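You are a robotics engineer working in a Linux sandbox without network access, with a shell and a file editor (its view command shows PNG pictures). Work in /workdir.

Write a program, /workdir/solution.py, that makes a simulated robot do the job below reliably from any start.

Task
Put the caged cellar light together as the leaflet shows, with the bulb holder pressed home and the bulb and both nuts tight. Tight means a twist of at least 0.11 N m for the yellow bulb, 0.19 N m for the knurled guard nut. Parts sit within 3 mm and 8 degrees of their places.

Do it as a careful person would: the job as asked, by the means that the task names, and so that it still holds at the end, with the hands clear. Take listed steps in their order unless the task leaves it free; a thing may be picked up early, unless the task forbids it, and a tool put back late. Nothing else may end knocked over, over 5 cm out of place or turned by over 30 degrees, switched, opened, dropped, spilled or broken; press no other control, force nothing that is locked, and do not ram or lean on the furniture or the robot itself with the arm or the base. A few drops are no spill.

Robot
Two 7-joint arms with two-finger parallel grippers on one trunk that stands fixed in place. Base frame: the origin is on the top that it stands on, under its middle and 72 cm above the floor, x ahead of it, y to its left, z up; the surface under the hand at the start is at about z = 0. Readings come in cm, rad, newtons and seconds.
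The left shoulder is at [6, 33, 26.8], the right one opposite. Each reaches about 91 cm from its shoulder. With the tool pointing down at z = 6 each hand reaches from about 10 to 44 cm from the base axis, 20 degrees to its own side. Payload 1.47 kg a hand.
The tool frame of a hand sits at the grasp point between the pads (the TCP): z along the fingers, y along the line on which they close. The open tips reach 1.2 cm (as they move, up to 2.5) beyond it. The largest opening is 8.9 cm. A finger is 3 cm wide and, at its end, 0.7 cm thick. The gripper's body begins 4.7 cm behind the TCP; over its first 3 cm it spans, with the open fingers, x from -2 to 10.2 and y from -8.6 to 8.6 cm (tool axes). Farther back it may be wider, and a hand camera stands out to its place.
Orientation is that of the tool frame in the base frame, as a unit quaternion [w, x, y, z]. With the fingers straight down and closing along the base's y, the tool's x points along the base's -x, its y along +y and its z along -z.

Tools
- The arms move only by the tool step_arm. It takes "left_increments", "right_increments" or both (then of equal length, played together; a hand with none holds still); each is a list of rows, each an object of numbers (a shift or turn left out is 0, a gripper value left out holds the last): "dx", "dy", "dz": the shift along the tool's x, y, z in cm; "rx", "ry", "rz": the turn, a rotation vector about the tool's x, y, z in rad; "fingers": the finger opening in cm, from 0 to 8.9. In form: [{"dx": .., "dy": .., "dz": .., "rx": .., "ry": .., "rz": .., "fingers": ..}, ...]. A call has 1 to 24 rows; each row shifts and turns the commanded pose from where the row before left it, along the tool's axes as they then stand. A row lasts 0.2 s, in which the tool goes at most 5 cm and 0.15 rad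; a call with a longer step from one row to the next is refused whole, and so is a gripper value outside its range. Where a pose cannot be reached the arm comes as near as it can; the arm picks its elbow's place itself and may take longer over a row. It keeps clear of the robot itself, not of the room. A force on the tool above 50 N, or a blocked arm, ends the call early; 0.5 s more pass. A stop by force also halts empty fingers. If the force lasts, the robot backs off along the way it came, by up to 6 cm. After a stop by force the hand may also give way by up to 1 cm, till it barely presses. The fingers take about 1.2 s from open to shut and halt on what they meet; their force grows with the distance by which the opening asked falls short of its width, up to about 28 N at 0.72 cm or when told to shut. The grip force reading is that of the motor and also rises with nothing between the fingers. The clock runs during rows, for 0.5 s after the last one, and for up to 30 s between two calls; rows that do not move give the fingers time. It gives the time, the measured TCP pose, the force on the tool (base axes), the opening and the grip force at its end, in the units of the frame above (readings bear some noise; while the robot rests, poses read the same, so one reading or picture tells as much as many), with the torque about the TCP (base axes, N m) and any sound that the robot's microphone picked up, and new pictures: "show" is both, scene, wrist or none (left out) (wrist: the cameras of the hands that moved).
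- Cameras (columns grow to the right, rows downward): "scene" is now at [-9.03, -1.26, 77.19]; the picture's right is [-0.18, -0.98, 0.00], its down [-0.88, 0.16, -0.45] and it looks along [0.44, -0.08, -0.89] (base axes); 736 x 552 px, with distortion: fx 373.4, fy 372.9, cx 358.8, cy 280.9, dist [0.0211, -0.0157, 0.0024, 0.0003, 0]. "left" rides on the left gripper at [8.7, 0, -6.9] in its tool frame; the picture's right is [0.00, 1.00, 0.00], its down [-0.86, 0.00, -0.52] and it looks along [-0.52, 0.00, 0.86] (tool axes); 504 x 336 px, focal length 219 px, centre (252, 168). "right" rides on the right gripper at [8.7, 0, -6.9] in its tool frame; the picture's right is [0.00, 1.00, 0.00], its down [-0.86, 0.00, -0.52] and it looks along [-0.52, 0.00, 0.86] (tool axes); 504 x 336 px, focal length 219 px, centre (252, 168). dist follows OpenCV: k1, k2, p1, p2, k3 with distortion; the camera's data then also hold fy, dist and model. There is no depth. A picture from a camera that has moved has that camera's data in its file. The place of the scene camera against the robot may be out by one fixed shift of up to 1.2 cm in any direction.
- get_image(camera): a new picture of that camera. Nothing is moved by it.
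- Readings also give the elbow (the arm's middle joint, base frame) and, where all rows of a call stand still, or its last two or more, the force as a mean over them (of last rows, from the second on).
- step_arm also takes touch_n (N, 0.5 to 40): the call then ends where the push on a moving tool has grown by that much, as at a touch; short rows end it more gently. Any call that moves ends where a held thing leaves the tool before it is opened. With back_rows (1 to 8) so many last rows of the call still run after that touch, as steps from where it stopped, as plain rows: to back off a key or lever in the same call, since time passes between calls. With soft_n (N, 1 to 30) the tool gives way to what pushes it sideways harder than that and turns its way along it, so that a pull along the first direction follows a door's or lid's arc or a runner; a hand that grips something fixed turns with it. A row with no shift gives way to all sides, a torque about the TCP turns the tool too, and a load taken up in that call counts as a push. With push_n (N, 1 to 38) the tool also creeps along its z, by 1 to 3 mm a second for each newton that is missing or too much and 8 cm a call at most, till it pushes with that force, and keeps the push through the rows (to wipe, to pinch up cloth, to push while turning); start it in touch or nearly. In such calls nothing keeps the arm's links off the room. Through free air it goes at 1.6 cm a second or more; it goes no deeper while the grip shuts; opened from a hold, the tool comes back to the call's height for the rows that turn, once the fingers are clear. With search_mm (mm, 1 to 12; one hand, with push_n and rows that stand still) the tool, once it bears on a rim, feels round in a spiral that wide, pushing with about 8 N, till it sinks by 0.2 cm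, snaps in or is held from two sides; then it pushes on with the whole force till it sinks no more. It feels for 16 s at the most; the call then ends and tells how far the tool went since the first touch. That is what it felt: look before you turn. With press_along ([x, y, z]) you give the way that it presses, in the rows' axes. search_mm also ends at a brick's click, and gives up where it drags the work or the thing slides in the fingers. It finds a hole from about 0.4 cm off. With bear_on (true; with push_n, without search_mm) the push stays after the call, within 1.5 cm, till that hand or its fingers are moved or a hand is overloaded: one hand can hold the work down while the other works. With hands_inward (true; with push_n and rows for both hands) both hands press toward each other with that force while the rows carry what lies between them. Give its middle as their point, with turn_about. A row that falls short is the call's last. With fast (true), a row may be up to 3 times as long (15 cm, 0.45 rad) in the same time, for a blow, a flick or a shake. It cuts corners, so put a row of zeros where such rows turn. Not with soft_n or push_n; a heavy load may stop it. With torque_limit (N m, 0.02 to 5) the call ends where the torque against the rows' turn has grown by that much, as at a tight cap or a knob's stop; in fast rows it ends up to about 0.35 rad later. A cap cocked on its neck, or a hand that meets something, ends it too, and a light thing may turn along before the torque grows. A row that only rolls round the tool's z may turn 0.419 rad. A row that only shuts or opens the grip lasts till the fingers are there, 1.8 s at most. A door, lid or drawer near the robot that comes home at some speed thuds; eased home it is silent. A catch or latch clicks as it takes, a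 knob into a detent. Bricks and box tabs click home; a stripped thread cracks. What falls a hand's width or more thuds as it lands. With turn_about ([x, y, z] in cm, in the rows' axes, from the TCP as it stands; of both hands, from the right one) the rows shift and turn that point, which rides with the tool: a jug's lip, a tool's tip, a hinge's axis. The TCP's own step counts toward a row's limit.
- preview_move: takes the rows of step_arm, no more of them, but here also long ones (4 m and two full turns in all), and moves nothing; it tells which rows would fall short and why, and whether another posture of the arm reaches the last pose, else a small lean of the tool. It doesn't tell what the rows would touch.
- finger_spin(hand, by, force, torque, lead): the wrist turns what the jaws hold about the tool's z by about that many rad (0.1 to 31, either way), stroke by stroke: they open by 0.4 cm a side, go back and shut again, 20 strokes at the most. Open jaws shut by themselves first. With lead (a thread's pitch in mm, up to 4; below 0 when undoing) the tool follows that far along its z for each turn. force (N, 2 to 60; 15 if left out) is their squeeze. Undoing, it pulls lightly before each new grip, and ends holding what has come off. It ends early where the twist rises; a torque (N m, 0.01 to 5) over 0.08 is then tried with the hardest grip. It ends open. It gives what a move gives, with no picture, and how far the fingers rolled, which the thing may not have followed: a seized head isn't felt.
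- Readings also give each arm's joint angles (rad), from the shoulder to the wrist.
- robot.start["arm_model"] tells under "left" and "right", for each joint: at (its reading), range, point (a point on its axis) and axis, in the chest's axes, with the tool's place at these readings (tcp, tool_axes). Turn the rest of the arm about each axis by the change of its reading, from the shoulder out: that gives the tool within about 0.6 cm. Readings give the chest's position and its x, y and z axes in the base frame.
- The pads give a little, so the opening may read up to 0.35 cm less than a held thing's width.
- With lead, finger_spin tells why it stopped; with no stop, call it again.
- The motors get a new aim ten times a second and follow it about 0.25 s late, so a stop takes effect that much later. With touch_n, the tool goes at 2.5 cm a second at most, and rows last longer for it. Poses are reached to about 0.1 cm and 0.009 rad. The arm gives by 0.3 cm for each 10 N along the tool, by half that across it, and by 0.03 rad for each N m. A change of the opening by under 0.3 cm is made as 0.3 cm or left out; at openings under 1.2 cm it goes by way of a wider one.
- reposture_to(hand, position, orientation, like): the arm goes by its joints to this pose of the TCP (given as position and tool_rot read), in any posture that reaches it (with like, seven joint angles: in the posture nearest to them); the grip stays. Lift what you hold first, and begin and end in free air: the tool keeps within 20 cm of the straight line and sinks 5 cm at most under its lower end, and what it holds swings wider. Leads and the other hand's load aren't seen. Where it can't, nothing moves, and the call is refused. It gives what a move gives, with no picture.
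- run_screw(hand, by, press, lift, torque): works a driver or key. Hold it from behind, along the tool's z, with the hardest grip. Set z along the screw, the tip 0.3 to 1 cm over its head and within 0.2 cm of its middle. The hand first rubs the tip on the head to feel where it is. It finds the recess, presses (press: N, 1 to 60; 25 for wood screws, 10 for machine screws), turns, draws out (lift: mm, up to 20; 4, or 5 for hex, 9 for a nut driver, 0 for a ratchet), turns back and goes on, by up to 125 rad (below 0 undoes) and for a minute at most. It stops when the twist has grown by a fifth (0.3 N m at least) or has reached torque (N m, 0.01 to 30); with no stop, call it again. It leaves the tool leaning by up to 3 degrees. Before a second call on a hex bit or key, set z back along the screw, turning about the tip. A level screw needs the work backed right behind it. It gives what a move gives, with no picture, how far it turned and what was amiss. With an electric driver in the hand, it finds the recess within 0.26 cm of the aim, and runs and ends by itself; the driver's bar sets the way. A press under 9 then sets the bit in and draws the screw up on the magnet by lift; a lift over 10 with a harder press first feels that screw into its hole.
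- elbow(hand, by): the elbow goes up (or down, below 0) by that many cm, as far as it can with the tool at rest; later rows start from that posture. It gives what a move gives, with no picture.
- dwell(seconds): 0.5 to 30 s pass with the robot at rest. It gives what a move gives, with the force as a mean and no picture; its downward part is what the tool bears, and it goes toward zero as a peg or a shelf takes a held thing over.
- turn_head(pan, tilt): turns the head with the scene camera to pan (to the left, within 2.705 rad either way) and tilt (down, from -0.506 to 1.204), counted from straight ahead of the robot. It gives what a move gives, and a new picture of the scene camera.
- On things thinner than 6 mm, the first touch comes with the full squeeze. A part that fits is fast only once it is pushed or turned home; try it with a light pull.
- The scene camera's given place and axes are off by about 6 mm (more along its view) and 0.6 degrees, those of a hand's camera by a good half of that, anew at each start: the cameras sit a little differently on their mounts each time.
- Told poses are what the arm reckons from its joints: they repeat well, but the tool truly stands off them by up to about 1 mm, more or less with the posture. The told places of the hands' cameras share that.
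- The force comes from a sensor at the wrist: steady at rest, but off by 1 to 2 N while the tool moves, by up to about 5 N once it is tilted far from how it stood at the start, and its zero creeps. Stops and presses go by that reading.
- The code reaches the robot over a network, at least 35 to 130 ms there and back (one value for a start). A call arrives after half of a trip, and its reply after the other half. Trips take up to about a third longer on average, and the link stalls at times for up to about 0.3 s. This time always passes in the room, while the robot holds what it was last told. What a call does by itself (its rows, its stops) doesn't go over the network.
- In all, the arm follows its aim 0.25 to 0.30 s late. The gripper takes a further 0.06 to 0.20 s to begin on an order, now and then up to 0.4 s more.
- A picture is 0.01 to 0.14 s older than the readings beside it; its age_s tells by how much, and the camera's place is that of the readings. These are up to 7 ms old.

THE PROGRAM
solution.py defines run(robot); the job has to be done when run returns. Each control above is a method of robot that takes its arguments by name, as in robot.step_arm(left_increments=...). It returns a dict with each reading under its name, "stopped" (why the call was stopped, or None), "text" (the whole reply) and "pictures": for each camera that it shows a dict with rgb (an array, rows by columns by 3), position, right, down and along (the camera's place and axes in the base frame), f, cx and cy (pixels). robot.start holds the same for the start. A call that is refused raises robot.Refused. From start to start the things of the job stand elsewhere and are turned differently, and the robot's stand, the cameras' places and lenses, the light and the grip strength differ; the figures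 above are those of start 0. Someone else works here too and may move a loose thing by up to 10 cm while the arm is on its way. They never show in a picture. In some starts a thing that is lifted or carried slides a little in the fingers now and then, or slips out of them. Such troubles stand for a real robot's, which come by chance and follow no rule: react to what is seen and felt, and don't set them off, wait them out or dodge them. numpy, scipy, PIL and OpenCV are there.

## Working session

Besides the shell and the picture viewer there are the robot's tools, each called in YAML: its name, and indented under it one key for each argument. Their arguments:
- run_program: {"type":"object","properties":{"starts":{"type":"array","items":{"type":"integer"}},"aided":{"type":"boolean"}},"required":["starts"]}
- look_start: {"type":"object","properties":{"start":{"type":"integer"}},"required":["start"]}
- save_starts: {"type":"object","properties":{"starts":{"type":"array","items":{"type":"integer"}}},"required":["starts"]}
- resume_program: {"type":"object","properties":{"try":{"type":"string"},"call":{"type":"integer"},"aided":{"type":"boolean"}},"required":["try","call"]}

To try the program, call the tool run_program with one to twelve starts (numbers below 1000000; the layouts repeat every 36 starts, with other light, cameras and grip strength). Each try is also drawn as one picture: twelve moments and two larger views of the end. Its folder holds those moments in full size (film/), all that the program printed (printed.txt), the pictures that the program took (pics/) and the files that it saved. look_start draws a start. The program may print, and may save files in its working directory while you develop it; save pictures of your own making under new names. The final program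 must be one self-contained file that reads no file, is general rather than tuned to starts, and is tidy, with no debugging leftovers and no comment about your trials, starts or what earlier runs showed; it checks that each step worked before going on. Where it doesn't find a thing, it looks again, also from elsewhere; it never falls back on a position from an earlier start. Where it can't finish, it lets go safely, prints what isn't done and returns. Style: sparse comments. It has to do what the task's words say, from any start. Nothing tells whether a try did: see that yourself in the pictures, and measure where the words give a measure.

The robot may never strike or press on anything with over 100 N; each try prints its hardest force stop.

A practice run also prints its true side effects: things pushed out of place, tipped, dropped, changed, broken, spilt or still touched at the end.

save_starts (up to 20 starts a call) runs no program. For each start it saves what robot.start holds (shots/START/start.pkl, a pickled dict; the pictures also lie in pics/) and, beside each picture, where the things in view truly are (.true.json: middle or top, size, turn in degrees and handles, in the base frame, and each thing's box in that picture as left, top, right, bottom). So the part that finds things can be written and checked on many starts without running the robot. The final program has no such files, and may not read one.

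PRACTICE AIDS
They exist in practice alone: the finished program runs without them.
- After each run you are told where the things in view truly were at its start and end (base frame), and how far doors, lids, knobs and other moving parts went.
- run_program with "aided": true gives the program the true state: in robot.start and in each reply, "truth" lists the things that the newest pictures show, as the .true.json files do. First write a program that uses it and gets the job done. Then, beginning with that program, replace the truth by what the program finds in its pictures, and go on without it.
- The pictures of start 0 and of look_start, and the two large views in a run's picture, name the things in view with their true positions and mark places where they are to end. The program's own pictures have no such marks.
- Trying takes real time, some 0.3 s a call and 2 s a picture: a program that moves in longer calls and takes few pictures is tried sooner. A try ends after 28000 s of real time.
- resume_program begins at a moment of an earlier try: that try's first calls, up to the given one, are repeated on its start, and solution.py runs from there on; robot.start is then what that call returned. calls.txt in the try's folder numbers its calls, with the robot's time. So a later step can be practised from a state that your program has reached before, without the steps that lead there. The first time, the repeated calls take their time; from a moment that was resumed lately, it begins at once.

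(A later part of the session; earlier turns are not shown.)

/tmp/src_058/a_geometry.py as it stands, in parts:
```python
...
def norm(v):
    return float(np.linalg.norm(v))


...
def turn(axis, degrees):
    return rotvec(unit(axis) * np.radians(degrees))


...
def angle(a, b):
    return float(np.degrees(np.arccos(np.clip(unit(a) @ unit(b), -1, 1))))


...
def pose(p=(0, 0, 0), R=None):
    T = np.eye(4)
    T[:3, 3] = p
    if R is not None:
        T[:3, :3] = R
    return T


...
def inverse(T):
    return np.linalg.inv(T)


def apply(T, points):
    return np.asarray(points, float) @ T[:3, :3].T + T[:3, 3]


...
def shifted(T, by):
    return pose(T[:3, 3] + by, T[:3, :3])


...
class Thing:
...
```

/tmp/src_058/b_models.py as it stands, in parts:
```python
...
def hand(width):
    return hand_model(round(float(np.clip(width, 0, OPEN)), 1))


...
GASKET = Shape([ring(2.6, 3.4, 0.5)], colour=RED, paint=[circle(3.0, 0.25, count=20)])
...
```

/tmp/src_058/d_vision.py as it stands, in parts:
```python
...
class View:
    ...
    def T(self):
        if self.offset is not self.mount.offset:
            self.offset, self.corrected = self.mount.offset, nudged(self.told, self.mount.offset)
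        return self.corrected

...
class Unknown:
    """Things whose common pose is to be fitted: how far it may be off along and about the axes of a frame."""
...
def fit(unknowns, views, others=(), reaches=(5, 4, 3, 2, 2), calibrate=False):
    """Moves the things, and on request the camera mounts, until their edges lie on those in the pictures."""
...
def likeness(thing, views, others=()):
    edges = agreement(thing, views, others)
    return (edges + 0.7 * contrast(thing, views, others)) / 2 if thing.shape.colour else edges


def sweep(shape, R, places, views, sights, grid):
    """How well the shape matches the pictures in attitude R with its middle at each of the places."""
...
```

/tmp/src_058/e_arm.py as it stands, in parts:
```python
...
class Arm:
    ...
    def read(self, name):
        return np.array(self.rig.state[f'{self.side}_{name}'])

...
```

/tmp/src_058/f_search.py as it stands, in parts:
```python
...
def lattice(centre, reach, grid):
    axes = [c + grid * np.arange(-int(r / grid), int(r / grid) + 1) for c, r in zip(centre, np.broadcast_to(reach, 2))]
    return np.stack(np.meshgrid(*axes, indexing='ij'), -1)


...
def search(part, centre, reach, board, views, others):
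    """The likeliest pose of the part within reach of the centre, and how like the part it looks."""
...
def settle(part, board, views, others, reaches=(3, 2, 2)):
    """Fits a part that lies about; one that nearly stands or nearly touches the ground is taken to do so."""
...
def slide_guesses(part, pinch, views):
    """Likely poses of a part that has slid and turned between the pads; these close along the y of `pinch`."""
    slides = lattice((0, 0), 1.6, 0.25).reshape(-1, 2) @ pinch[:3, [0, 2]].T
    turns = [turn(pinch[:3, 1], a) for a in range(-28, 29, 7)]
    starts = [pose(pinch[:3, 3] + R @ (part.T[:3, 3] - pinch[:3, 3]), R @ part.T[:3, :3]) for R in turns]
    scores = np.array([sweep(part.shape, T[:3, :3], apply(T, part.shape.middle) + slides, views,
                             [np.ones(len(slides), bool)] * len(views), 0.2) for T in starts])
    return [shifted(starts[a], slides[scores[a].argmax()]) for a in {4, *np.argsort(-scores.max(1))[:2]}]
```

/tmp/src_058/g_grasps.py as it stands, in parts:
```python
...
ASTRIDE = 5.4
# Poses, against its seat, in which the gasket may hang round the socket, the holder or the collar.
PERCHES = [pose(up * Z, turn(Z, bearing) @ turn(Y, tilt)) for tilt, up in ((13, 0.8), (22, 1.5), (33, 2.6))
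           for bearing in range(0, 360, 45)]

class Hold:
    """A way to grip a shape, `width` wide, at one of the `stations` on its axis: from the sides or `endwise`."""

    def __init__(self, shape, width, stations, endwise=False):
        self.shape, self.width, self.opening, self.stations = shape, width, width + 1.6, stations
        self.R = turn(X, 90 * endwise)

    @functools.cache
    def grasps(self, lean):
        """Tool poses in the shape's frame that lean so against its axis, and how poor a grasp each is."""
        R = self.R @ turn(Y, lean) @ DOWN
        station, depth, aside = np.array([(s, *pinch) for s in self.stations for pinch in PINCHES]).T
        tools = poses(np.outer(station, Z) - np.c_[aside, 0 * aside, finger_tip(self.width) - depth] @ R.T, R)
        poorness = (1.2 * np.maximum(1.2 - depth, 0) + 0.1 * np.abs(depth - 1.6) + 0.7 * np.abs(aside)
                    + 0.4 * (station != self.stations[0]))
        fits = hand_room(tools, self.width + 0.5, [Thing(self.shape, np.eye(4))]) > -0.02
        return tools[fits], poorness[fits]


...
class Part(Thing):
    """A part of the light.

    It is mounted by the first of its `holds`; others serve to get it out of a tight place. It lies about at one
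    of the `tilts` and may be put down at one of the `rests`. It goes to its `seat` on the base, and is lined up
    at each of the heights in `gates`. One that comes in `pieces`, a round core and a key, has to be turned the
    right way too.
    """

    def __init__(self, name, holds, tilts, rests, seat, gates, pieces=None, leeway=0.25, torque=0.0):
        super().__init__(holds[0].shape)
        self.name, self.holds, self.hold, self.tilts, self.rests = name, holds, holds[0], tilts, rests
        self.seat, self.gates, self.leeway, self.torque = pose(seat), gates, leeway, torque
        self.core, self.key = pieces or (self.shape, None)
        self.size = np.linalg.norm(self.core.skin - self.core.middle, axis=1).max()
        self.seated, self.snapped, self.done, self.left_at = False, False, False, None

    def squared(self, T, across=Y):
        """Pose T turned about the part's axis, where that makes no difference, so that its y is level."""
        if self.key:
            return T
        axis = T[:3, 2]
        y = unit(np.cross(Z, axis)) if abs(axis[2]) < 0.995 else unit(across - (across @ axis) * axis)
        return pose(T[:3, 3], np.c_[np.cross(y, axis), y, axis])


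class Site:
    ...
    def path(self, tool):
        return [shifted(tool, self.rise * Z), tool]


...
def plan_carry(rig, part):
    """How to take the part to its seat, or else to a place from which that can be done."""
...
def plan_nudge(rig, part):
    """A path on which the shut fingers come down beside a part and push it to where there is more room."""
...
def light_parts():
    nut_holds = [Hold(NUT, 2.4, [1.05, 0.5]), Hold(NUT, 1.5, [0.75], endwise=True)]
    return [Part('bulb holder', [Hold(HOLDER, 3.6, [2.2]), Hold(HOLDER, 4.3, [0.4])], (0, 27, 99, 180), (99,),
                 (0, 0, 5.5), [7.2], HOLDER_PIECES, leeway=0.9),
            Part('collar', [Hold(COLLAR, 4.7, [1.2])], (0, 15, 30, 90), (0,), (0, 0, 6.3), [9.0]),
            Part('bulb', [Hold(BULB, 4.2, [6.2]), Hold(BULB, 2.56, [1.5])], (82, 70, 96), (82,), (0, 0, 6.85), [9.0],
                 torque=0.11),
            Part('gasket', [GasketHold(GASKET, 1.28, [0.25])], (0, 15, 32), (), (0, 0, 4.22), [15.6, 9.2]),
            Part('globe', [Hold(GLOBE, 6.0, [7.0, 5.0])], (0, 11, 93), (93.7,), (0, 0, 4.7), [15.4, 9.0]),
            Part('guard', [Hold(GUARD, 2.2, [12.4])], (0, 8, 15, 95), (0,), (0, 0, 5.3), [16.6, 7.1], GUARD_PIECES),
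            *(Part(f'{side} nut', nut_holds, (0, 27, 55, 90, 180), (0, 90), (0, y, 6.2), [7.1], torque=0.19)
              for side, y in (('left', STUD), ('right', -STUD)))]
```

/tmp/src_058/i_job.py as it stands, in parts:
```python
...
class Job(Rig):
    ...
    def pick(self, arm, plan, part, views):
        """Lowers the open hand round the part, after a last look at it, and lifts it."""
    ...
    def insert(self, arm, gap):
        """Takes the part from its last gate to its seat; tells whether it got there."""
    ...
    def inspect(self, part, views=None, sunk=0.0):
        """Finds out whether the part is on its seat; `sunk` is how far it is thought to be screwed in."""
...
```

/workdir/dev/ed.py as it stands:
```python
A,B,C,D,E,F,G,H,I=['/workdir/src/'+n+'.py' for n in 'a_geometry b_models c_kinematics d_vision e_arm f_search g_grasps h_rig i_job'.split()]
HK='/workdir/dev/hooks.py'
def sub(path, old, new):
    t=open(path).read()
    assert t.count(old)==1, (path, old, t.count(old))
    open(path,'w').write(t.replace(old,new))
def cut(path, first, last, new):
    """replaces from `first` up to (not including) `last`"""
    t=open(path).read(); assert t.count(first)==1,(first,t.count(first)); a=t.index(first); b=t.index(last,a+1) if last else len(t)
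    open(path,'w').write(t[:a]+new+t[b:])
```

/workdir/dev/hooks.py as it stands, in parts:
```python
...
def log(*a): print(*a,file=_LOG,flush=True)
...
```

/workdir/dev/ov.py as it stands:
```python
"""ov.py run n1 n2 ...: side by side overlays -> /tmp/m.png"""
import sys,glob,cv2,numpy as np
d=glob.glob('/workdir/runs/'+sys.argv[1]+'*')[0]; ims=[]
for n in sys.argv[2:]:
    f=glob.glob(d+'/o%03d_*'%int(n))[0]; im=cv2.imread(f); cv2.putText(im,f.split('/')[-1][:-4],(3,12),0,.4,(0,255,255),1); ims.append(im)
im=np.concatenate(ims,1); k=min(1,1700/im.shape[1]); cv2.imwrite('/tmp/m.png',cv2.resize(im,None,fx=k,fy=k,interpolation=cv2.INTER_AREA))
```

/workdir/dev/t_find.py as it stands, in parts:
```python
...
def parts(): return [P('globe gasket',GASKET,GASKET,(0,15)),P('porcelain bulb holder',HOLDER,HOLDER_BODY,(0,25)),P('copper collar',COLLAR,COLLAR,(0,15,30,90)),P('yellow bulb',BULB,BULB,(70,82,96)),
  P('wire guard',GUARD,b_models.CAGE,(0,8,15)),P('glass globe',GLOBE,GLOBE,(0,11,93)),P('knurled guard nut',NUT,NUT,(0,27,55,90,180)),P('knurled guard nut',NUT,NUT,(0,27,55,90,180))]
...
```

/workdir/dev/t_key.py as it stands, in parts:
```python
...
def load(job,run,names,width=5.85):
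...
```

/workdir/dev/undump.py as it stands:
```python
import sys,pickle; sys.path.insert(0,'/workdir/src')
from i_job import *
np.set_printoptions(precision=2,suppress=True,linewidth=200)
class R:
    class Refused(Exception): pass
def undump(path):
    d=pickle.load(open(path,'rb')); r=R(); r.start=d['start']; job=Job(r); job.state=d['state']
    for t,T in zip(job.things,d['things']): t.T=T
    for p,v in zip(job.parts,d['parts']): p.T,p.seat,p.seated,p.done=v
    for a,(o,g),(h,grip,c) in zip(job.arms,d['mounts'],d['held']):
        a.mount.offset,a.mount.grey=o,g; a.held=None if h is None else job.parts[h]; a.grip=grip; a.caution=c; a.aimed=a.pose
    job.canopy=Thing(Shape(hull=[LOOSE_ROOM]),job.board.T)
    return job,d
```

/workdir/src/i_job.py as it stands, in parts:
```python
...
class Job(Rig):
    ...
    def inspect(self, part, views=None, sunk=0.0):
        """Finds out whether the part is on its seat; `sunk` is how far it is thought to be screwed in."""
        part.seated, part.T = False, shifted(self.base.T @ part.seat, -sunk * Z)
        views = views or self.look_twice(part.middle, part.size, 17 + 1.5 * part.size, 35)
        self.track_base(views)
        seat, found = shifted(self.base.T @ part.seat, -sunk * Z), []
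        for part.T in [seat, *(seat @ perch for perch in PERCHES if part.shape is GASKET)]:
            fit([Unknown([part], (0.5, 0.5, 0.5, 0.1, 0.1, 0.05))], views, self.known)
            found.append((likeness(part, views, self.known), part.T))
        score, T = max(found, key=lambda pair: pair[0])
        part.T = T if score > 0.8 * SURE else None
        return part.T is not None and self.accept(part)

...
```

```bash
cd /workdir && sed -n 120,175p runs/058_start98/log.txt | cut -c1-220; ls runs/058_start98/pics | sed -n 1,200p | grep png | tr '\n' ' '; python dev/ov.py 058_start98 10 11 12
```

```text
  #116 t221 repost r   [ 42.35 -23.62  18.62] F [ 0.1  0.7 -0.1] Tz 0.000 w 6.28 
  #117 t222 repost r   [ 42.33 -23.64  13.62] F [0.  0.8 0. ] Tz 0.020 w 6.28 
search bulb 2 [ 36.83 -25.31   1.09] tilt 82.7 yaw -45.1 0.54
LOCATED bulb [ 36.83 -25.33   1.1 ] tilt 82.9 yaw -46.3 like 0.54 o009 cpu 49
PLAN bulb right cost 3.2 gap 0.0 tilts 38 45 final cpu 51
  #119 t227 repost r   [ 42.43 -23.62  18.62] F [ 0.2  0.7 -0.4] Tz 0.000 w 6.28 
  #120 t228 step_a r 1  [ 42.42 -23.6   18.6 ] F [ 0.2  0.7 -0.2] Tz 0.000 w 5.76 
  #121 t229 repost r   [ 40.89 -27.31  23.89] F [-0.1  0.2  0. ] Tz 0.020 w 5.76 
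  #122 t230 repost r   [ 41.63 -29.75  19.14] F [0.1 0.6 0.4] Tz 0.040 w 5.76 
  #123 t232 repost r   [ 41.59 -29.71   9.13] F [0.2 0.6 0. ] Tz 0.050 w 5.76 
  #125 t234 step_a r 9 {'touch_n': 6} [ 41.71 -29.75   4.36] F [0.4 0.6 0.3] Tz 0.060 w 5.76 
  #126 t236 step_a r 4 {'touch_n': 5} [ 41.63 -29.77   3.15] F [-0.1  0.7 -0.1] Tz 0.030 w 5.76 
STAYS bulb 0.5 True 0.29 
  #128 t238 step_a r 1  [ 41.64 -29.79   3.18] F [0.  0.8 0.5] Tz 0.040 w 4.08 
  #129 t239 step_a r 4 {'touch_n': 12} [ 41.66 -29.75   5.16] F [ 0.2  0.6 -0.3] Tz 0.040 w 4.08 
  #130 t241 step_a r 5  [ 41.68 -29.72   9.15] F [ 0.2  0.7 -0.5] Tz 0.040 w 4.08 
  #131 t242 repost r   [ 41.71 -29.71  21.71] F [ 0.   0.5 -0.1] Tz 0.020 w 4.08 
  #132 t244 repost r   [ 36.51 -16.51  28.42] F [ 0.3  0.3 -0.2] Tz 0.020 w 4.08 
  #133 t247 repost r   [27.41 -6.61 22.75] F [0.  0.6 0. ] Tz 0.050 w 4.08 
  #134 t248 repost r   [27.42 -6.59 17.71] F [ 0.3  0.9 -0.5] Tz 0.090 w 4.08 
  #135 t251 repost l   [45.93 19.29 35.07] F [-0.6  0.2  0.3] Tz 0.030 w 8.88 
  #136 t252 repost l   [40.95  6.35 22.07] F [-0.1  0.7  0.7] Tz 0.040 w 8.88 
SIGHT bulb rel [-0.48  0.3   4.85] tilt 1.0 yaw 150.2 grip [-3.   -0.01  5.5 ] 45.8 like [0.28 0.1 ] base [26.39 -6.07  0.03] 1.2 [0.35 0.37] o010
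  #139 t255 step_a r 5 {'touch_n': 6} [27.99 -6.92 14.98] F [ 0.2  0.5 -0.2] Tz 0.050 w 4.08 
SIGHT bulb rel [ 0.04 -0.04  2.19] tilt 0.2 yaw 150.2 grip [-3.   -0.02  5.39] 45.8 like [0.29 0.06] base [26.42 -6.06  0.03] 1.3 [0.36 0.36] o011
  #142 t257 step_a r 1 {'touch_n': 6} [27.98 -6.91 15.01] F [ 0.1  0.5 -0.1] Tz 0.050 w 4.08 
  #143 t259 step_a r 6 {'touch_n': 6} [27.91 -6.89 13.16] F [-1.2  0.8  1.1] Tz 0.040 w 4.08 
  #144 t260 step_a r 5 {'touch_n': 6} [28.04 -6.84 12.86] F [-1.7  1.5  6.1] Tz 0.020 w 4.08 
  #145 t261 step_a r 1  [28.01 -6.82 12.86] F [-1.1  1.   1.6] Tz 0.030 w 4.08 
  #146 t262 step_a r 1  [28.05 -6.84 12.85] F [0.1 0.4 0.2] Tz 0.030 w 4.84 
  #147 t264 step_a r 1  [28.05 -6.84 12.85] F [-0.1  0.5  0.1] Tz 0.030 w 5.83 
  #148 t265 step_a r 4 {'touch_n': 8} [28.05 -6.82 14.35] F [0.  0.4 0. ] Tz 0.020 w 5.83 
  #149 t266 step_a r 3  [28.07 -6.83 17.06] F [ 0.   0.6 -0.1] Tz 0.050 w 5.83 
SEAT bulb [ 0.26 -0.12 -0.19] tilt 1.2 yaw 1.3 like 0.26 2 True base [26.43 -6.06  0.03] 1.3 o012
  #152 t270 repost l   [54.72 24.26 44.27] F [-2.1  1.1  0. ] Tz 0.170 w 8.88 
  #153 t273 repost l   [38.45 68.86 37.61] F [-0.3 -0.4  0.3] Tz -0.010 w 8.88 
STROKES bulb right 120 tilt 0 [26.42 -6.06 13.64] cpu 55
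  #154 t275 repost r   [28.09 -6.83 19.47] F [0.  0.7 0. ] Tz 0.050 w 5.83 
  #155 t276 repost r   [26.84 -9.23 24.71] F [0.2 0.5 0.1] Tz 0.020 w 5.83 
  #156 t278 repost r   [26.43 -6.08 19.62] F [0.1 0.5 0.3] Tz 0.010 w 5.83 
  #157 t282 step_a r 16 {'touch_n': 6} [26.43 -6.06 13.53] F [0.2 0.5 0.3] Tz 0.000 w 5.83 
  #158 t283 step_a r 1  [26.61 -5.84 14.24] F [ 0.9 -0.2 12.5] Tz -0.040 w 2.64 
TROUBLE the fingers did not close on the bulb
  #159 t286 step_a r 1  [26.63 -5.79 14.15] F [-0.1  0.6  0.6] Tz 0.000 w 5.76 
  #160 t288 step_a r 10  [26.52 -6.03 19.53] F [ 0.1  0.6 -0.2] Tz 0.000 w 5.76 
  #161 t294 repost r   [ 32.59 -11.24  22.61] F [0.2 0.4 0.2] Tz 0.020 w 5.76 
  #163 t296 repost r   [32.53 -0.84 22.61] F [ 0.2  0.6 -0.1] Tz 0.030 w 5.76 
SEAT bulb [-0.04  0.03 -0.63] tilt 0.6 yaw 1.6 like 0.14 2 False base [26.5  -5.86  0.03] 1.6 o013
TROUBLE the bulb does not get tight
  #165 t298 repost r   [ 32.63 -11.    23.14] F [0.3 0.3 0.1] Tz 0.030 w 5.76 
  #167 t301 repost r   [32.62 -0.7  23.11] F [ 0.   0.3 -0.1] Tz 0.010 w 5.76 
SEAT bulb [-0.03  0.04 -0.64] tilt 1.2 yaw 1.6 like 0.14 2 False base [26.51 -5.84  0.03] 1.6 o014
  #169 t305 repost r   [29.36 -8.53 20.57] F [ 0.   0.6 -0.1] Tz 0.020 w 5.76 
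  #171 t308 repost r   [28.37 -2.62 20.54] F [0.1 0.3 0.2] Tz 0.000 w 5.76 
search bulb 13 [23.9  -3.39  5.69] tilt 59.7 yaw -48.3 0.23
  #173 t313 repost r   [ 49.85 -29.28  24.81] F [0.  0.6 0. ] Tz 0.000 w 5.76 
000_left.png 000_right.png 000_scene.png 004_left.png 006_left.png 010_left.png 013_left.png 018_right.png 021_right.png 024_right.png 027_right.png 030_right.png 034_right.png 039_right.png 045_right.png 049_right.png 061_right.png 062_left.png 064_right.png 065_left.png 079_right.png 080_left.png 086_right.png 090_right.png 094_right.png 100_right.png 104_right.png 114_right.png 115_left.png 117_right.png 118_left.png 127_right.png 128_left.png 134_right.png 138_right.png 143_right.png 150_right.png 153_right.png 165_right.png 166_left.png 168_right.png 169_left.png 179_right.png 180_left.png 192_right.png 194_right.png 197_right.png 199_right.png 201_right.png 203_right.png 209_left.png 211_left.png 215_left.png 217_left.png 221_right.png 223_right.png 225_right.png 227_right.png 233_left.png 236_left.png 239_left.png 243_left.png 246_left.png 250_left.png 254_left.png 257_left.png 261_left.png 265_left.png 268_left.png 272_left.png 276_left.png 279_left.png 283_left.png 287_left.png 290_left.png 294_left.png 
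```

View /tmp/m.png

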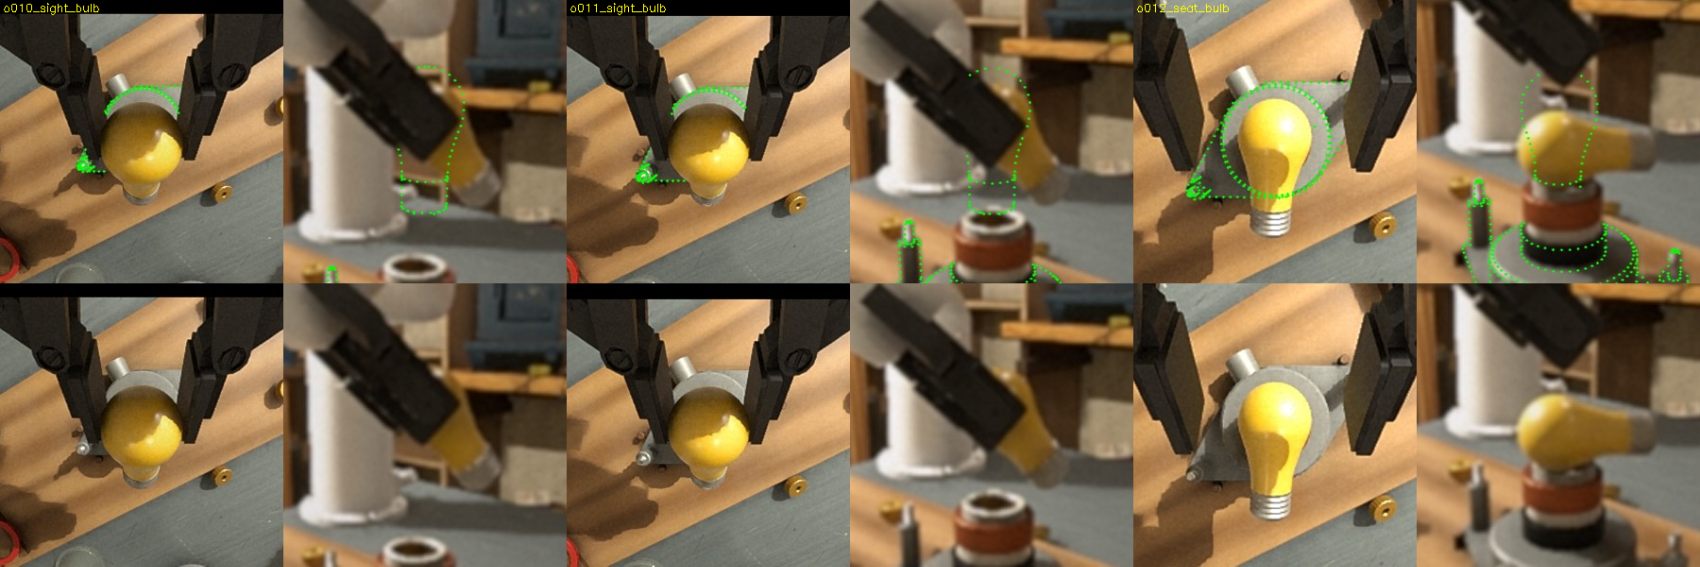

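```bash
cd /workdir && export OMP_NUM_THREADS=1 OPENBLAS_NUM_THREADS=1 && cat > dev/t_slide.py <<'EOF'
import sys; sys.path.insert(0,'/workdir/dev')
from t_key import *
import f_search
job,d=undump('/workdir/runs/058_start98/dump_plan_118.pkl'); part=job.parts[2]
for names,z in (((165,166),4.85),((168,169),2.19)):
    own,=load(job,'058_start98',names[:1],4.08); w,=load(job,'058_start98',names[1:],8.88)
    w.blockers.append(Thing(hand(4.08)[0],own.tool))
    tool=own.tool; views=[own,w]
    grip=pose((-3,0,5.5),tool[:3,:3].T@turn(Z,150)); part.T=tool@grip
    pinch=inverse(part.T)@pose(apply(part.T,6.2*Z),tool[:3,:3]); P=part.T@pinch
    slides=lattice((0,0),1.6,0.25).reshape(-1,2)@P[:3,[0,2]].T
    T0=part.T
    for a in range(-63,64,7):
        R=turn(P[:3,1],a); T=pose(P[:3,3]+R@(T0[:3,3]-P[:3,3]),R@T0[:3,:3])
        sc=sweep(part.shape,T[:3,:3],apply(T,part.shape.middle)+slides,views,[np.ones(len(slides),bool)]*2,0.2)
        part.T=shifted(T,slides[sc.argmax()])
        fit([Unknown([part],(0.3,0.08,0.3,0.02,0.08,0.02),part.T@pinch)],views,job.known)
        print(a,'%.2f'%sc.max(),slides[sc.argmax()]@P[:3,:3],'%.2f'%likeness(part,views,job.known),np.array([likeness(part,[v],job.known) for v in views]),'%.0f'%angle(part.axis,Z))
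EOF
python dev/t_slide.py
```

```text
-63 0.29 [0.5 0.  1.5] 0.27 [0.28 0.08] 64
-56 0.27 [0.75 0.   1.25] 0.28 [0.29 0.05] 56
-49 0.27 [-0.25 -0.    1.5 ] 0.26 [0.32 0.06] 47
-42 0.29 [0.25 0.   1.5 ] 0.26 [0.31 0.09] 39
-35 0.33 [0.75 0.   1.5 ] 0.27 [0.27 0.13] 34
-28 0.35 [-1.  -0.   1.5] 0.26 [0.32 0.06] 28
-21 0.40 [-1.  -0.   1.5] 0.32 [0.37 0.1 ] 19
-14 0.45 [-0.25 -0.    0.5 ] 0.35 [0.36 0.1 ] 12
-7 0.46 [-1.   -0.    1.25] 0.31 [0.28 0.13] 11
0 0.30 [0.5 0.  1. ] 0.33 [0.29 0.17] 2
7 0.32 [0.25 0.   1.  ] 0.32 [0.26 0.21] 9
14 0.49 [-0.25 -0.    0.75] 0.30 [0.26 0.16] 18
21 0.47 [-0.    0.    1.25] 0.32 [0.3  0.22] 24
28 0.53 [-0.25 -0.    1.25] 0.37 [0.37 0.21] 28
35 0.59 [-0.25 -0.    0.5 ] 0.48 [0.47 0.25] 37
42 0.60 [-0.75 -0.    0.75] 0.47 [0.48 0.25] 38
49 0.56 [-1.25 -0.    1.25] 0.42 [0.44 0.24] 46
56 0.48 [-1.5 -0.   1.5] 0.37 [0.38 0.24] 54
63 0.44 [-1.25 -0.    1.25] 0.34 [0.35 0.21] 62
-63 0.31 [0.5 0.  1.5] 0.27 [0.28 0.08] 63
-56 0.30 [ 0.5  -0.    1.25] 0.27 [0.29 0.06] 57
-49 0.29 [-0.25  0.    1.5 ] 0.29 [0.33 0.08] 47
-42 0.31 [-0.5  0.   1.5] 0.27 [0.31 0.06] 45
-35 0.33 [-0.5  0.   1.5] 0.31 [0.35 0.08] 32
-28 0.34 [-0.5  0.   1.5] 0.29 [0.33 0.1 ] 30
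-21 0.38 [-0.75  0.    1.25] 0.32 [0.37 0.06] 21
-14 0.43 [-0.75  0.    0.75] 0.35 [0.41 0.1 ] 15
-7 0.47 [-0.5  0.   0.5] 0.38 [0.28 0.15] 4
0 0.33 [-0.    0.    1.25] 0.28 [0.24 0.19] 1
7 0.32 [-0.25  0.    0.75] 0.35 [0.28 0.16] 5
14 0.50 [-0.5  0.   0.5] 0.35 [0.34 0.16] 15
21 0.49 [-0.25  0.    1.25] 0.33 [0.33 0.2 ] 23
28 0.51 [-0.5   0.    0.75] 0.38 [0.4  0.17] 31
35 0.57 [-0.5   0.    0.75] 0.45 [0.46 0.25] 38
42 0.57 [-0.75  0.    0.75] 0.45 [0.47 0.24] 39
49 0.49 [-1.    0.    0.75] 0.42 [0.41 0.23] 43
56 0.48 [-1.5  0.   1.5] 0.36 [0.38 0.19] 53
63 0.41 [-1.5  0.   1.5] 0.36 [0.38 0.2 ] 55
```

```bash
cd /workdir && python - <<'EOF'
import glob,re,collections
d=collections.defaultdict(list)
for f in sorted(glob.glob('runs/0[45][0-9]_*/log.txt')):
    if int(f[5:8])<44: continue
    for l in open(f):
        m=re.match(r'SEAT (.*?) \[(.*?)\] tilt (\S+) yaw \S+ like (\S+) (\d) (\w+)',l)
        if m: d[m[1].replace('left ','').replace('right ','')].append((float(m[4]),m[6][0],f[5:-8].replace('start',''),l.split()[-1]))
for k,v in d.items():
    v.sort(); print(k,len(v),' '.join('%.2f%s(%s %s)'%x for x in v if x[1]=='T')[:260]); print('    F',' '.join('%.2f(%s)'%(x[0],x[2]) for x in v if x[1]=='F')[-300:])
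EOF
```

```text
bulb holder 65 0.38T(058_98 o004) 0.39T(057_2 o004) 0.42T(058_96 o004) 0.44T(058_81 o004) 0.50T(058_88 o004) 0.51T(055_1 o007) 0.51T(058_90 o004) 0.53T(049_64 o016) 0.53T(058_72 o004) 0.53T(058_89 o004) 0.54T(055_1 o004) 0.54T(058_100 o005) 0.55T(055_21 o005) 0.55T(058_76 o0
    F 
collar 55 0.33T(058_98 o008) 0.35T(058_81 o008) 0.38T(058_76 o008) 0.38T(058_96 o008) 0.40T(058_85 o008) 0.40T(058_90 o008) 0.41T(049_64 o021) 0.41T(058_100 o010) 0.41T(058_104 o008) 0.41T(058_89 o011) 0.41T(058_94 o008) 0.42T(058_88 o008) 0.45T(058_72 o008)
    F 
bulb 97 0.26T(058_98 o012) 0.48T(058_90 o012) 0.50T(058_100 o017) 0.50T(058_81 o012) 0.50T(058_88 o013) 0.51T(058_104 o013) 0.52T(051_66 o004) 0.52T(058_76 o013) 0.52T(058_81 o013) 0.52T(058_85 o014) 0.52T(058_90 o013) 0.52T(058_94 o012) 0.52T(058_96 o013) 0.54T(058_7
    F 0.14(058_98) 0.14(058_98)
gasket 53 0.43T(058_100 o028) 0.44T(058_88 o021) 0.44T(058_89 o024) 0.45T(058_96 o022) 0.46T(058_90 o020) 0.47T(058_104 o021) 0.47T(058_72 o021) 0.47T(058_85 o022) 0.48T(050_57 o002) 0.48T(058_76 o021) 0.48T(058_81 o021) 0.48T(058_94 o020) 0.50T(053_24 o003)
    F 0.47(050_57) 0.50(053_24) 0.51(053_24)
globe 46 0.30T(052_71 o005) 0.31T(058_72 o027) 0.33T(058_104 o026) 0.33T(058_76 o026) 0.33T(058_90 o028) 0.35T(058_81 o026) 0.35T(058_89 o032) 0.35T(058_94 o026) 0.36T(058_100 o034) 0.36T(058_85 o027) 0.37T(058_88 o026) 0.37T(058_96 o028)
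    F 
guard 44 0.40T(058_85 o032) 0.41T(058_81 o033) 0.42T(058_90 o033) 0.43T(058_72 o032) 0.44T(058_88 o034) 0.44T(058_89 o037) 0.47T(058_76 o031) 0.47T(058_94 o031) 0.47T(058_96 o034) 0.48T(058_100 o039) 0.48T(058_104 o031)
    F 
nut 197 0.35T(058_88 o043) 0.36T(058_104 o035) 0.36T(058_94 o040) 0.37T(058_85 o041) 0.37T(058_94 o035) 0.40T(058_81 o039) 0.42T(058_85 o037) 0.46T(058_72 o043) 0.46T(058_90 o040) 0.47T(058_88 o045) 0.47T(058_96 o039) 0.48T(058_81 o047) 0.48T(058_90 o044) 0.50T(058_76
    F 
```

```bash
cd /workdir && python - <<'EOF'
import glob,re,numpy as np
for f in sorted(glob.glob('runs/0[45][0-9]_*/log.txt')):
    if int(f[5:8]) in (47,) or int(f[5:8])<42: continue
    L=open(f).read().split('\n')
    for i,l in enumerate(L):
        m=re.match(r'TROUBLE the (.*) has left the hand',l)
        if not m: continue
        calls=[x for x in L[:i] if x.startswith('  #')][-2:]
        pos=[np.array(re.search(r'\[([^\]]*)\] F',c)[1].split(),float) for c in calls]
        kind=calls[1].split()[2]
        nxt=next((x for x in L[i:] if x.startswith(('LOCATED '+m[1]+' [','SEAT '+m[1]+' ['))),'')
        p=re.search(r'\[([^\]]*)\]',nxt); p=np.array(p[1].split(),float) if p else None
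        print(f[5:-8].replace('start',''),m[1][:11].ljust(11),kind,pos[0].round(),pos[1].round(),'STOP' in calls[1],nxt[:4],None if p is None else (p.round().tolist(),round(float(np.linalg.norm((p-pos[1])[:2])))))
EOF
```

```text
044_0 bulb        step_a [ 48. -33.   5.] [ 48. -33.   9.] True LOCA ([45.0, -30.0, 1.0], 4)
044_0 guard       step_a [ 31. -16.  22.] [ 31. -16.  22.] True SEAT ([-0.0, 0.0, 0.0], 35)
044_0 right nut   step_a [ 29. -42.   7.] [ 29. -42.  11.] True LOCA ([28.0, -41.0, 3.0], 2)
044_10 left nut    step_a [ 13. -16.   5.] [ 13. -16.   9.] True LOCA ([12.0, -18.0, 1.0], 1)
046_21 gasket      step_a [ 23. -13.  24.] [ 40. -65.  44.] True  None
046_22 guard       step_a [39. 18. 15.] [39. 18. 17.] True LOCA ([41.0, 26.0, 1.0], 8)
046_5 bulb holder repost [ 36. -26.  13.] [ 36. -26.  23.] True LOCA ([39.0, -15.0, 3.0], 12)
048_41 gasket      repost [28. 12. 11.] [28. 12. 20.] True LOCA ([27.0, 13.0, 2.0], 2)
048_49 left nut    step_a [ 30. -41.   6.] [ 30. -41.   7.] True LOCA ([31.0, -30.0, 1.0], 11)
048_57 right nut   repost [ 37. -41.  20.] [ 30. -21.  20.] True SEAT ([0.0, -0.0, -0.0], 36)
048_57 right nut   step_a [ 30. -38.   4.] [ 30. -38.   6.] True LOCA ([29.0, -37.0, 2.0], 2)
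048_64 bulb holder step_a [ 31. -21.   7.] [ 31. -21.   9.] True LOCA ([31.0, -21.0, 3.0], 0)
048_64 bulb holder repost [ 31. -21.  13.] [ 31. -21.  23.] True LOCA ([38.0, -25.0, 3.0], 8)
048_69 gasket      step_a [29. 10.  7.] [28. 10. 10.] True LOCA ([27.0, 9.0, 2.0], 2)
048_69 left nut    step_a [ 29. -49.   5.] [ 29. -49.   9.] True LOCA ([27.0, -48.0, 1.0], 2)
048_69 left nut    step_a [ 27. -49.   5.] [ 27. -49.   9.] True LOCA ([28.0, -48.0, 0.0], 1)
049_64 collar      repost [ 40. -18.  19.] [ 34. -11.  20.] True LOCA ([37.0, -13.0, 1.0], 3)
058_100 bulb holder step_a [ 31. -21.   7.] [ 31. -21.   9.] True LOCA ([31.0, -21.0, 3.0], 0)
058_100 left nut    repost [ 22. -39.  19.] [ 31. -31.  23.] True LOCA ([19.0, -42.0, 1.0], 16)
058_76 left nut    step_a [ 19. -49.   5.] [ 19. -49.   9.] True LOCA ([18.0, -49.0, -0.0], 1)
058_76 left nut    step_a [ 18. -48.   3.] [ 18. -48.   5.] True LOCA ([19.0, -48.0, 1.0], 1)
058_90 left nut    step_a [ 23. -29.   6.] [ 23. -29.  10.] True LOCA ([19.0, -30.0, 2.0], 4)
058_90 left nut    repost [ 20. -30.  21.] [ 21. -37.  21.] True LOCA ([20.0, -32.0, -0.0], 6)
```

```bash
cd /workdir && grep -n -E "TROUBLE|PLAN|LOCATED|BOARD" runs/058_start100/log.txt | cut -c1-170 | tail -22; n=$(grep -n "left nut has left" runs/058_start100/log.txt | head -1 | cut -d: -f1); sed -n "$((n-14)),$((n+3))p" runs/058_start100/log.txt | cut -c1-200; cat runs/058_start100/printed.txt | tail -5
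```

```text
166:PLAN bulb right cost 8.5 gap 0.0 tilts 42 53 hold 1 rest [  5.58 -15.1    1.2 ] tilt 82.0 yaw 0.0 cpu 76
198:LOCATED bulb [  5.38 -15.19   1.16] tilt 80.9 yaw 1.5 like 0.58 o013 cpu 81
199:PLAN bulb left cost 3.7 gap 0.0 tilts 27 54 final cpu 83
289:LOCATED gasket [21.22 18.7   2.  ] tilt 0.0 yaw 0.0 like 0.64 o019 cpu 91
356:LOCATED globe [14.    8.04  3.53] tilt 93.3 yaw 0.0 like 0.43 o029 cpu 104
357:PLAN globe left cost 7.2 gap 0.0 tilts 15 4 hold 0 rest [  2.6  -15.1    3.52] tilt 93.7 yaw 180.0 cpu 113
378:TROUBLE reposture_to was refused: it found no way there; nothing moved
399:LOCATED globe [  3.18 -14.89   3.59] tilt 93.6 yaw 180.0 like 0.43 o030 cpu 122
400:PLAN globe right cost 3.8 gap 0.0 tilts 40 54 final cpu 128
444:LOCATED guard [36.46 16.17  1.22] tilt 16.2 yaw 6.6 like 0.52 o035 cpu 133
445:PLAN guard left cost 1.3 gap 0.0 tilts 16 0 final cpu 133
483:LOCATED left nut [ 22.17 -38.38   0.  ] tilt 0.0 yaw 0.0 like 0.61 o040 cpu 141
484:PLAN left nut right cost 4.6 gap 0.0 tilts 30 30 final cpu 144
497:TROUBLE the left nut has left the hand
539:TROUBLE the left nut is not to be found
576:TROUBLE the left nut is not to be found
625:TROUBLE the left nut is not to be found
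646:TROUBLE the left nut is not to be found
721:TROUBLE the left nut is not to be found
751:LOCATED left nut [ 18.68 -41.58   0.99] tilt 85.9 yaw 85.9 like 0.31 o056 cpu 298
752:PLAN left nut right cost 5.9 gap 0.0 tilts 60 0 hold 1 rest [30.75 17.1   2.38] tilt 90.0 yaw -90.0 cpu 315
759:TROUBLE the left nut is no longer where it was
LOCATED left nut [ 22.17 -38.38   0.  ] tilt 0.0 yaw 0.0 like 0.61 o040 cpu 141
PLAN left nut right cost 4.6 gap 0.0 tilts 30 30 final cpu 144
  #493 t839 repost r   [ 22.11 -45.21  19.58] F [-0.1 -0.4 -0.2] Tz -0.020 w 7.56 
  #494 t841 step_a r 1  [ 22.12 -45.2   19.57] F [ 0.1 -0.5 -0.1] Tz 0.000 w 3.96 
  #495 t844 repost r   [ 22.21 -38.58  19.18] F [-0.1 -0.6 -0.4] Tz -0.030 w 3.96 
  #496 t845 repost r   [ 22.23 -38.57   9.2 ] F [ 0.  -0.6 -0.1] Tz -0.030 w 3.96 
  #498 t848 step_a r 8 {'touch_n': 6} [ 22.22 -38.55   4.35] F [-0.1 -0.6 -0.3] Tz -0.030 w 3.96 
  #499 t850 step_a r 5 {'touch_n': 5} [ 22.19 -38.58   3.14] F [-0.2 -0.5 -0.1] Tz -0.040 w 3.96 
STAYS left nut 0.5 True 0.37 
  #501 t851 step_a r 1  [ 22.18 -38.57   3.13] F [-0.1 -0.4 -0.2] Tz -0.030 w 2.38 
  #502 t853 step_a r 5 {'touch_n': 12} [ 22.21 -38.55   5.16] F [ 0.  -0.3 -0.8] Tz -0.030 w 2.38 
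  #503 t854 step_a r 5  [ 22.2  -38.58   9.22] F [ 0.2 -0.5 -0.6] Tz -0.020 w 2.38 
  #504 t856 repost r   [ 22.18 -38.6   19.17] F [-0.1 -0.4 -0.6] Tz -0.030 w 2.38 
  #505 t857 repost r   [ 30.52 -30.73  22.82] F [-0.3  7.8 -1.1] Tz 0.350 w 0.0 STOP stopped (right hand): the held thing left the tool heard: thud
TROUBLE the left nut has left the hand
  #506 t860 repost r   [ 33.37 -33.11  20.61] F [ 0.  -0.2 -0.2] Tz -0.010 w 0.0  heard: thud
  #508 t863 repost r   [ 33.39 -28.06  20.58] F [ 0.2 -0.1 -0.2] Tz -0.020 w 0.0 
search left nut 13 [ 38.95 -41.53   1.  ] tilt 91.3 yaw -93.1 0.36
    if s.failures>=LIMIT: raise Abort('too many failures')
                          ^^^^^^^^^^^^^^^^^^^^^^^^^^^^^^^^
<run_path>.Abort: too many failures

calls 792 cpu 315 troubles 10
```

```bash
cd /workdir && export OMP_NUM_THREADS=1 OPENBLAS_NUM_THREADS=1 && grep -n "class Shape" -A62 src/a_geometry.py; cat > /tmp/t1.py <<'EOF'
import sys,time; sys.path.insert(0,'/workdir/dev')
from undump import *
job,d=undump('/workdir/runs/058_start98/dump_plan_205.pkl'); part=job.parts[2]
for p in job.parts: print(p.name,p.middle,p.axis)
print(job.board.T[:3,3])
g=job.parts[4]; g.T=None
t=time.time()
try:
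    p,f=plan_carry(job,part); print(p.arm.side,p.cost,f,time.time()-t)
except Trouble as e:
    print(e); print(plan_nudge(job,part))
EOF
python /tmp/t1.py
```

```text
253:class Shape:
254-    """Bodies that are seen, bodies that only take up room, and further edges and a colour to recognise it by."""
255-
256-    def __init__(self, bodies=(), hull=(), curves=(), wires=(), clear=False, colour=None, paint=()):
257-        self.bodies, self.opaque, self.clear = [*bodies, *hull], bodies, clear
258-        self.low, self.high = np.min([b.low for b in self.bodies], 0), np.max([b.high for b in self.bodies], 0)
259-        self.middle, self.radius = (self.low + self.high) / 2, norm(self.high - self.low) / 2
260-        self.corners = corners(self.low, self.high)
261-        turned = [b for b in bodies if isinstance(b, Turned)]
262-        self.round = [*turned, *wires]
263-        self.curves = [*curves, *(rim for b in turned for rim in b.rims)]
264-        self.colour, self.paint = colour, joined(paint)[0] if paint else None
265-
266-    def distance(self, points):
267-        return np.minimum.reduce([b.distance(points) for b in self.bodies])
268-
269-    def edges(self, eye):
270-        return joined([*self.curves, *(b.limbs(eye) for b in self.round)])
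271-
272-    def halo(self, eye):
273-        """Points that are seen just outside the outline."""
274-        ways = circle(1, 0, count=16)[0] @ swing(Z, eye - self.middle).T
275-        return self.skin[(self.skin @ ways.T).argmax(0)] + 0.7 * ways
276-
277-    @functools.cached_property
278-    def skin(self):
279-        """Points on the outside."""
280-        points = []
281-        for body in self.bodies:
282-            if isinstance(body, Turned):
283-                rings = np.r_[body.profile, body.flanks[::3, :2]]
284-                points += [circle(r, z, body.at[:2], 12)[0] for r, z in rings if r > 0]
285-        return np.concatenate(points + [c[0] for c in self.curves])
286-
287-
288-class Thing:
289-    def __init__(self, shape, T=None):
290-        self.shape, self.T = shape, T
291-
292-    @property
293-    def middle(self):
294-        return apply(self.T, self.shape.middle)
295-
296-    @property
297-    def axis(self):
298-        return self.T[:3, 2]
299-
300-    def edges(self, eye):
301-        points, tangents = self.shape.edges(local(self.T, eye))
302-        return apply(self.T, points), tangents @ self.T[:3, :3].T
303-
304-    def distance(self, points, within):
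305-        """Distance of each point; beyond `within` only a lower bound."""
306-        p = local(self.T, points)
307-        d = box_distance(self.shape.low, self.shape.high, p)
308-        near = d < within
309-        if near.any():
310-            d[near] = self.shape.distance(p[near])
311-        return d
312-
313-    def meets_cone(self, tip, way, spread):
314-        gap = self.middle - tip
315-        far, radius = math.sqrt(gap @ gap), self.shape.radius
bulb holder [26.51 -5.84  6.48] [0. 0. 1.]
collar [26.51 -5.84  7.13] [0. 0. 1.]
bulb [6.96 6.62 1.83] [-0.98 -0.07  0.18]
gasket [21.08 18.9   2.28] [ 0.01 -0.02  1.  ]
globe [11.72 11.96  5.84] [ 0.03 -0.    1.  ]
guard [33.13 18.38  7.92] [0.01 0.   1.  ]
left nut [ 21.05 -21.58   1.97] [0.02 0.   1.  ]
right nut [ 15.11 -11.16   1.06] [-0.4  -0.03  0.91]
[26.14 -5.97 -0.01]
right 3.3029981170008593 False 3.2773141860961914
```

```bash
cd /workdir
cat > /tmp/e1.py <<'EOF'
exec(open('/workdir/dev/ed.py').read())
sub(F,"""    turns = [turn(pinch[:3, 1], a) for a in range(-28, 29, 7)]
""","""    turns = [turn(pinch[:3, 1], a) for a in sorted(range(-63, 64, 7), key=abs)]
""")
sub(F,"for a in {4, *np.argsort","for a in {0, *np.argsort")
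cut(G,"# Poses, against its seat, in which the gasket","\n\nclass Hold","""

def perches(pivot, step, *ways):
    \"\"\"Poses, against its seat, in which a part may be caught aslant: by tilt and by the height of its pivot.\"\"\"
    return [pose(up * Z, turn(Z, bearing) @ turn(Y, tilt)) @ pose(-pivot * Z) for tilt, up in ways
            for bearing in range(0, 360, step)]
""")
sub(G,"""    of the `tilts` and may be put down at one of the `rests`. It goes to its `seat` on the base, and is lined up
    at each of the heights in `gates`. One that comes in `pieces`, a round core and a key, has to be turned the
    right way too.
""","""    of the `tilts` and may be put down at one of the `rests`. It goes to its `seat` on the base, is lined up at
    each of the heights in `gates`, and may be `caught` short of it. One that comes in `pieces`, a round core and a
    key, has to be turned the right way too.
""")
sub(G,"pieces=None, leeway=0.25, torque=0.0):","pieces=None, leeway=0.25, torque=0.0, caught=()):")
sub(G,"self.seat, self.gates, self.leeway, self.torque = pose(seat), gates, leeway, torque","self.seat, self.gates, self.leeway, self.torque, self.caught = pose(seat), gates, leeway, torque, caught")
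sub(G,"                 torque=0.11),","                 torque=0.11, caught=perches(6.2, 15, (90, 3.3))),")
sub(G,"(), (0, 0, 4.22), [15.6, 9.2]),","(), (0, 0, 4.22), [15.6, 9.2],\n                 caught=perches(0, 45, (13, 0.8), (22, 1.5), (33, 2.6))),")
sub(G,"(0, 11, 93), (93.7,),","(0, 11, 93), (0, 93.7),")
sub(I,"for perch in PERCHES if part.shape is GASKET)]","for perch in part.caught)]")
EOF
python /tmp/e1.py && sed -n 1,22p src/g_grasps.py && cat > /tmp/t2.py <<'EOF'
import sys,time; sys.path.insert(0,'/workdir/dev')
from t_key import *
job,d=undump('/workdir/runs/058_start98/dump_plan_118.pkl'); part=job.parts[2]
own,=load(job,'058_start98',[179],5.83); w,=load(job,'058_start98',[180],8.88)
w.blockers.append(Thing(hand(5.83)[0],own.tool))
t=time.time(); print(job.inspect(part,[own,w]),time.time()-t,part.middle,angle(part.axis,Z),likeness(part,[own,w],job.known))
T,s=search(part,part.middle,2,job.board,[own,w],job.known); print(T[:3,3],s)
settle(part,job.board,[own,w],job.known)
p,f=plan_carry(job,part); print(p.arm.side,p.cost,f,angle(-p.pick[1][:3,2],Z),angle(-p.place[1][:3,2],Z))
EOF
OMP_NUM_THREADS=1 python /tmp/t2.py
```

```text
from f_search import *  # build: drop

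LEANS = [0, *(side * lean for lean in (15, 30, 45, 54, 61, 72, 90, 120, 135, 150) for side in (1, -1))]
# Where on the pads a part is taken: how far from the finger tips, and how far off their middle.
PINCHES = [(2.2, 0), (1.5, 0), (1.1, 0), (0.8, 0), (0.55, 0),
           (1.1, 0.5), (1.1, -0.5), (0.8, 0.5), (0.8, -0.5), (0.8, 0.9), (0.8, -0.9), (0.55, 0.9), (0.55, -0.9)]
ROLLS = np.array([pose(R=turn(Z, a)) for a in range(0, 360, 15)])
HOVER = 6.0
THREAD = 0.49
NUDGE = 5.0
ASTRIDE = 5.4


def perches(pivot, step, *ways):
    """Poses, against its seat, in which a part may be caught aslant: by tilt and by the height of its pivot."""
    return [pose(up * Z, turn(Z, bearing) @ turn(Y, tilt)) @ pose(-pivot * Z) for tilt, up in ways
            for bearing in range(0, 360, step)]


class Hold:
    """A way to grip a shape, `width` wide, at one of the `stations` on its axis: from the sides or `endwise`."""

False 1.002068281173706 [25.15 -5.21 10.2 ] 84.01545036695512 0.5197348844392624
[21.65 -3.04  9.75] 0.5231395193836648
right 2.6193976669579704 True 38.76474065122288 45.009086261663676
```

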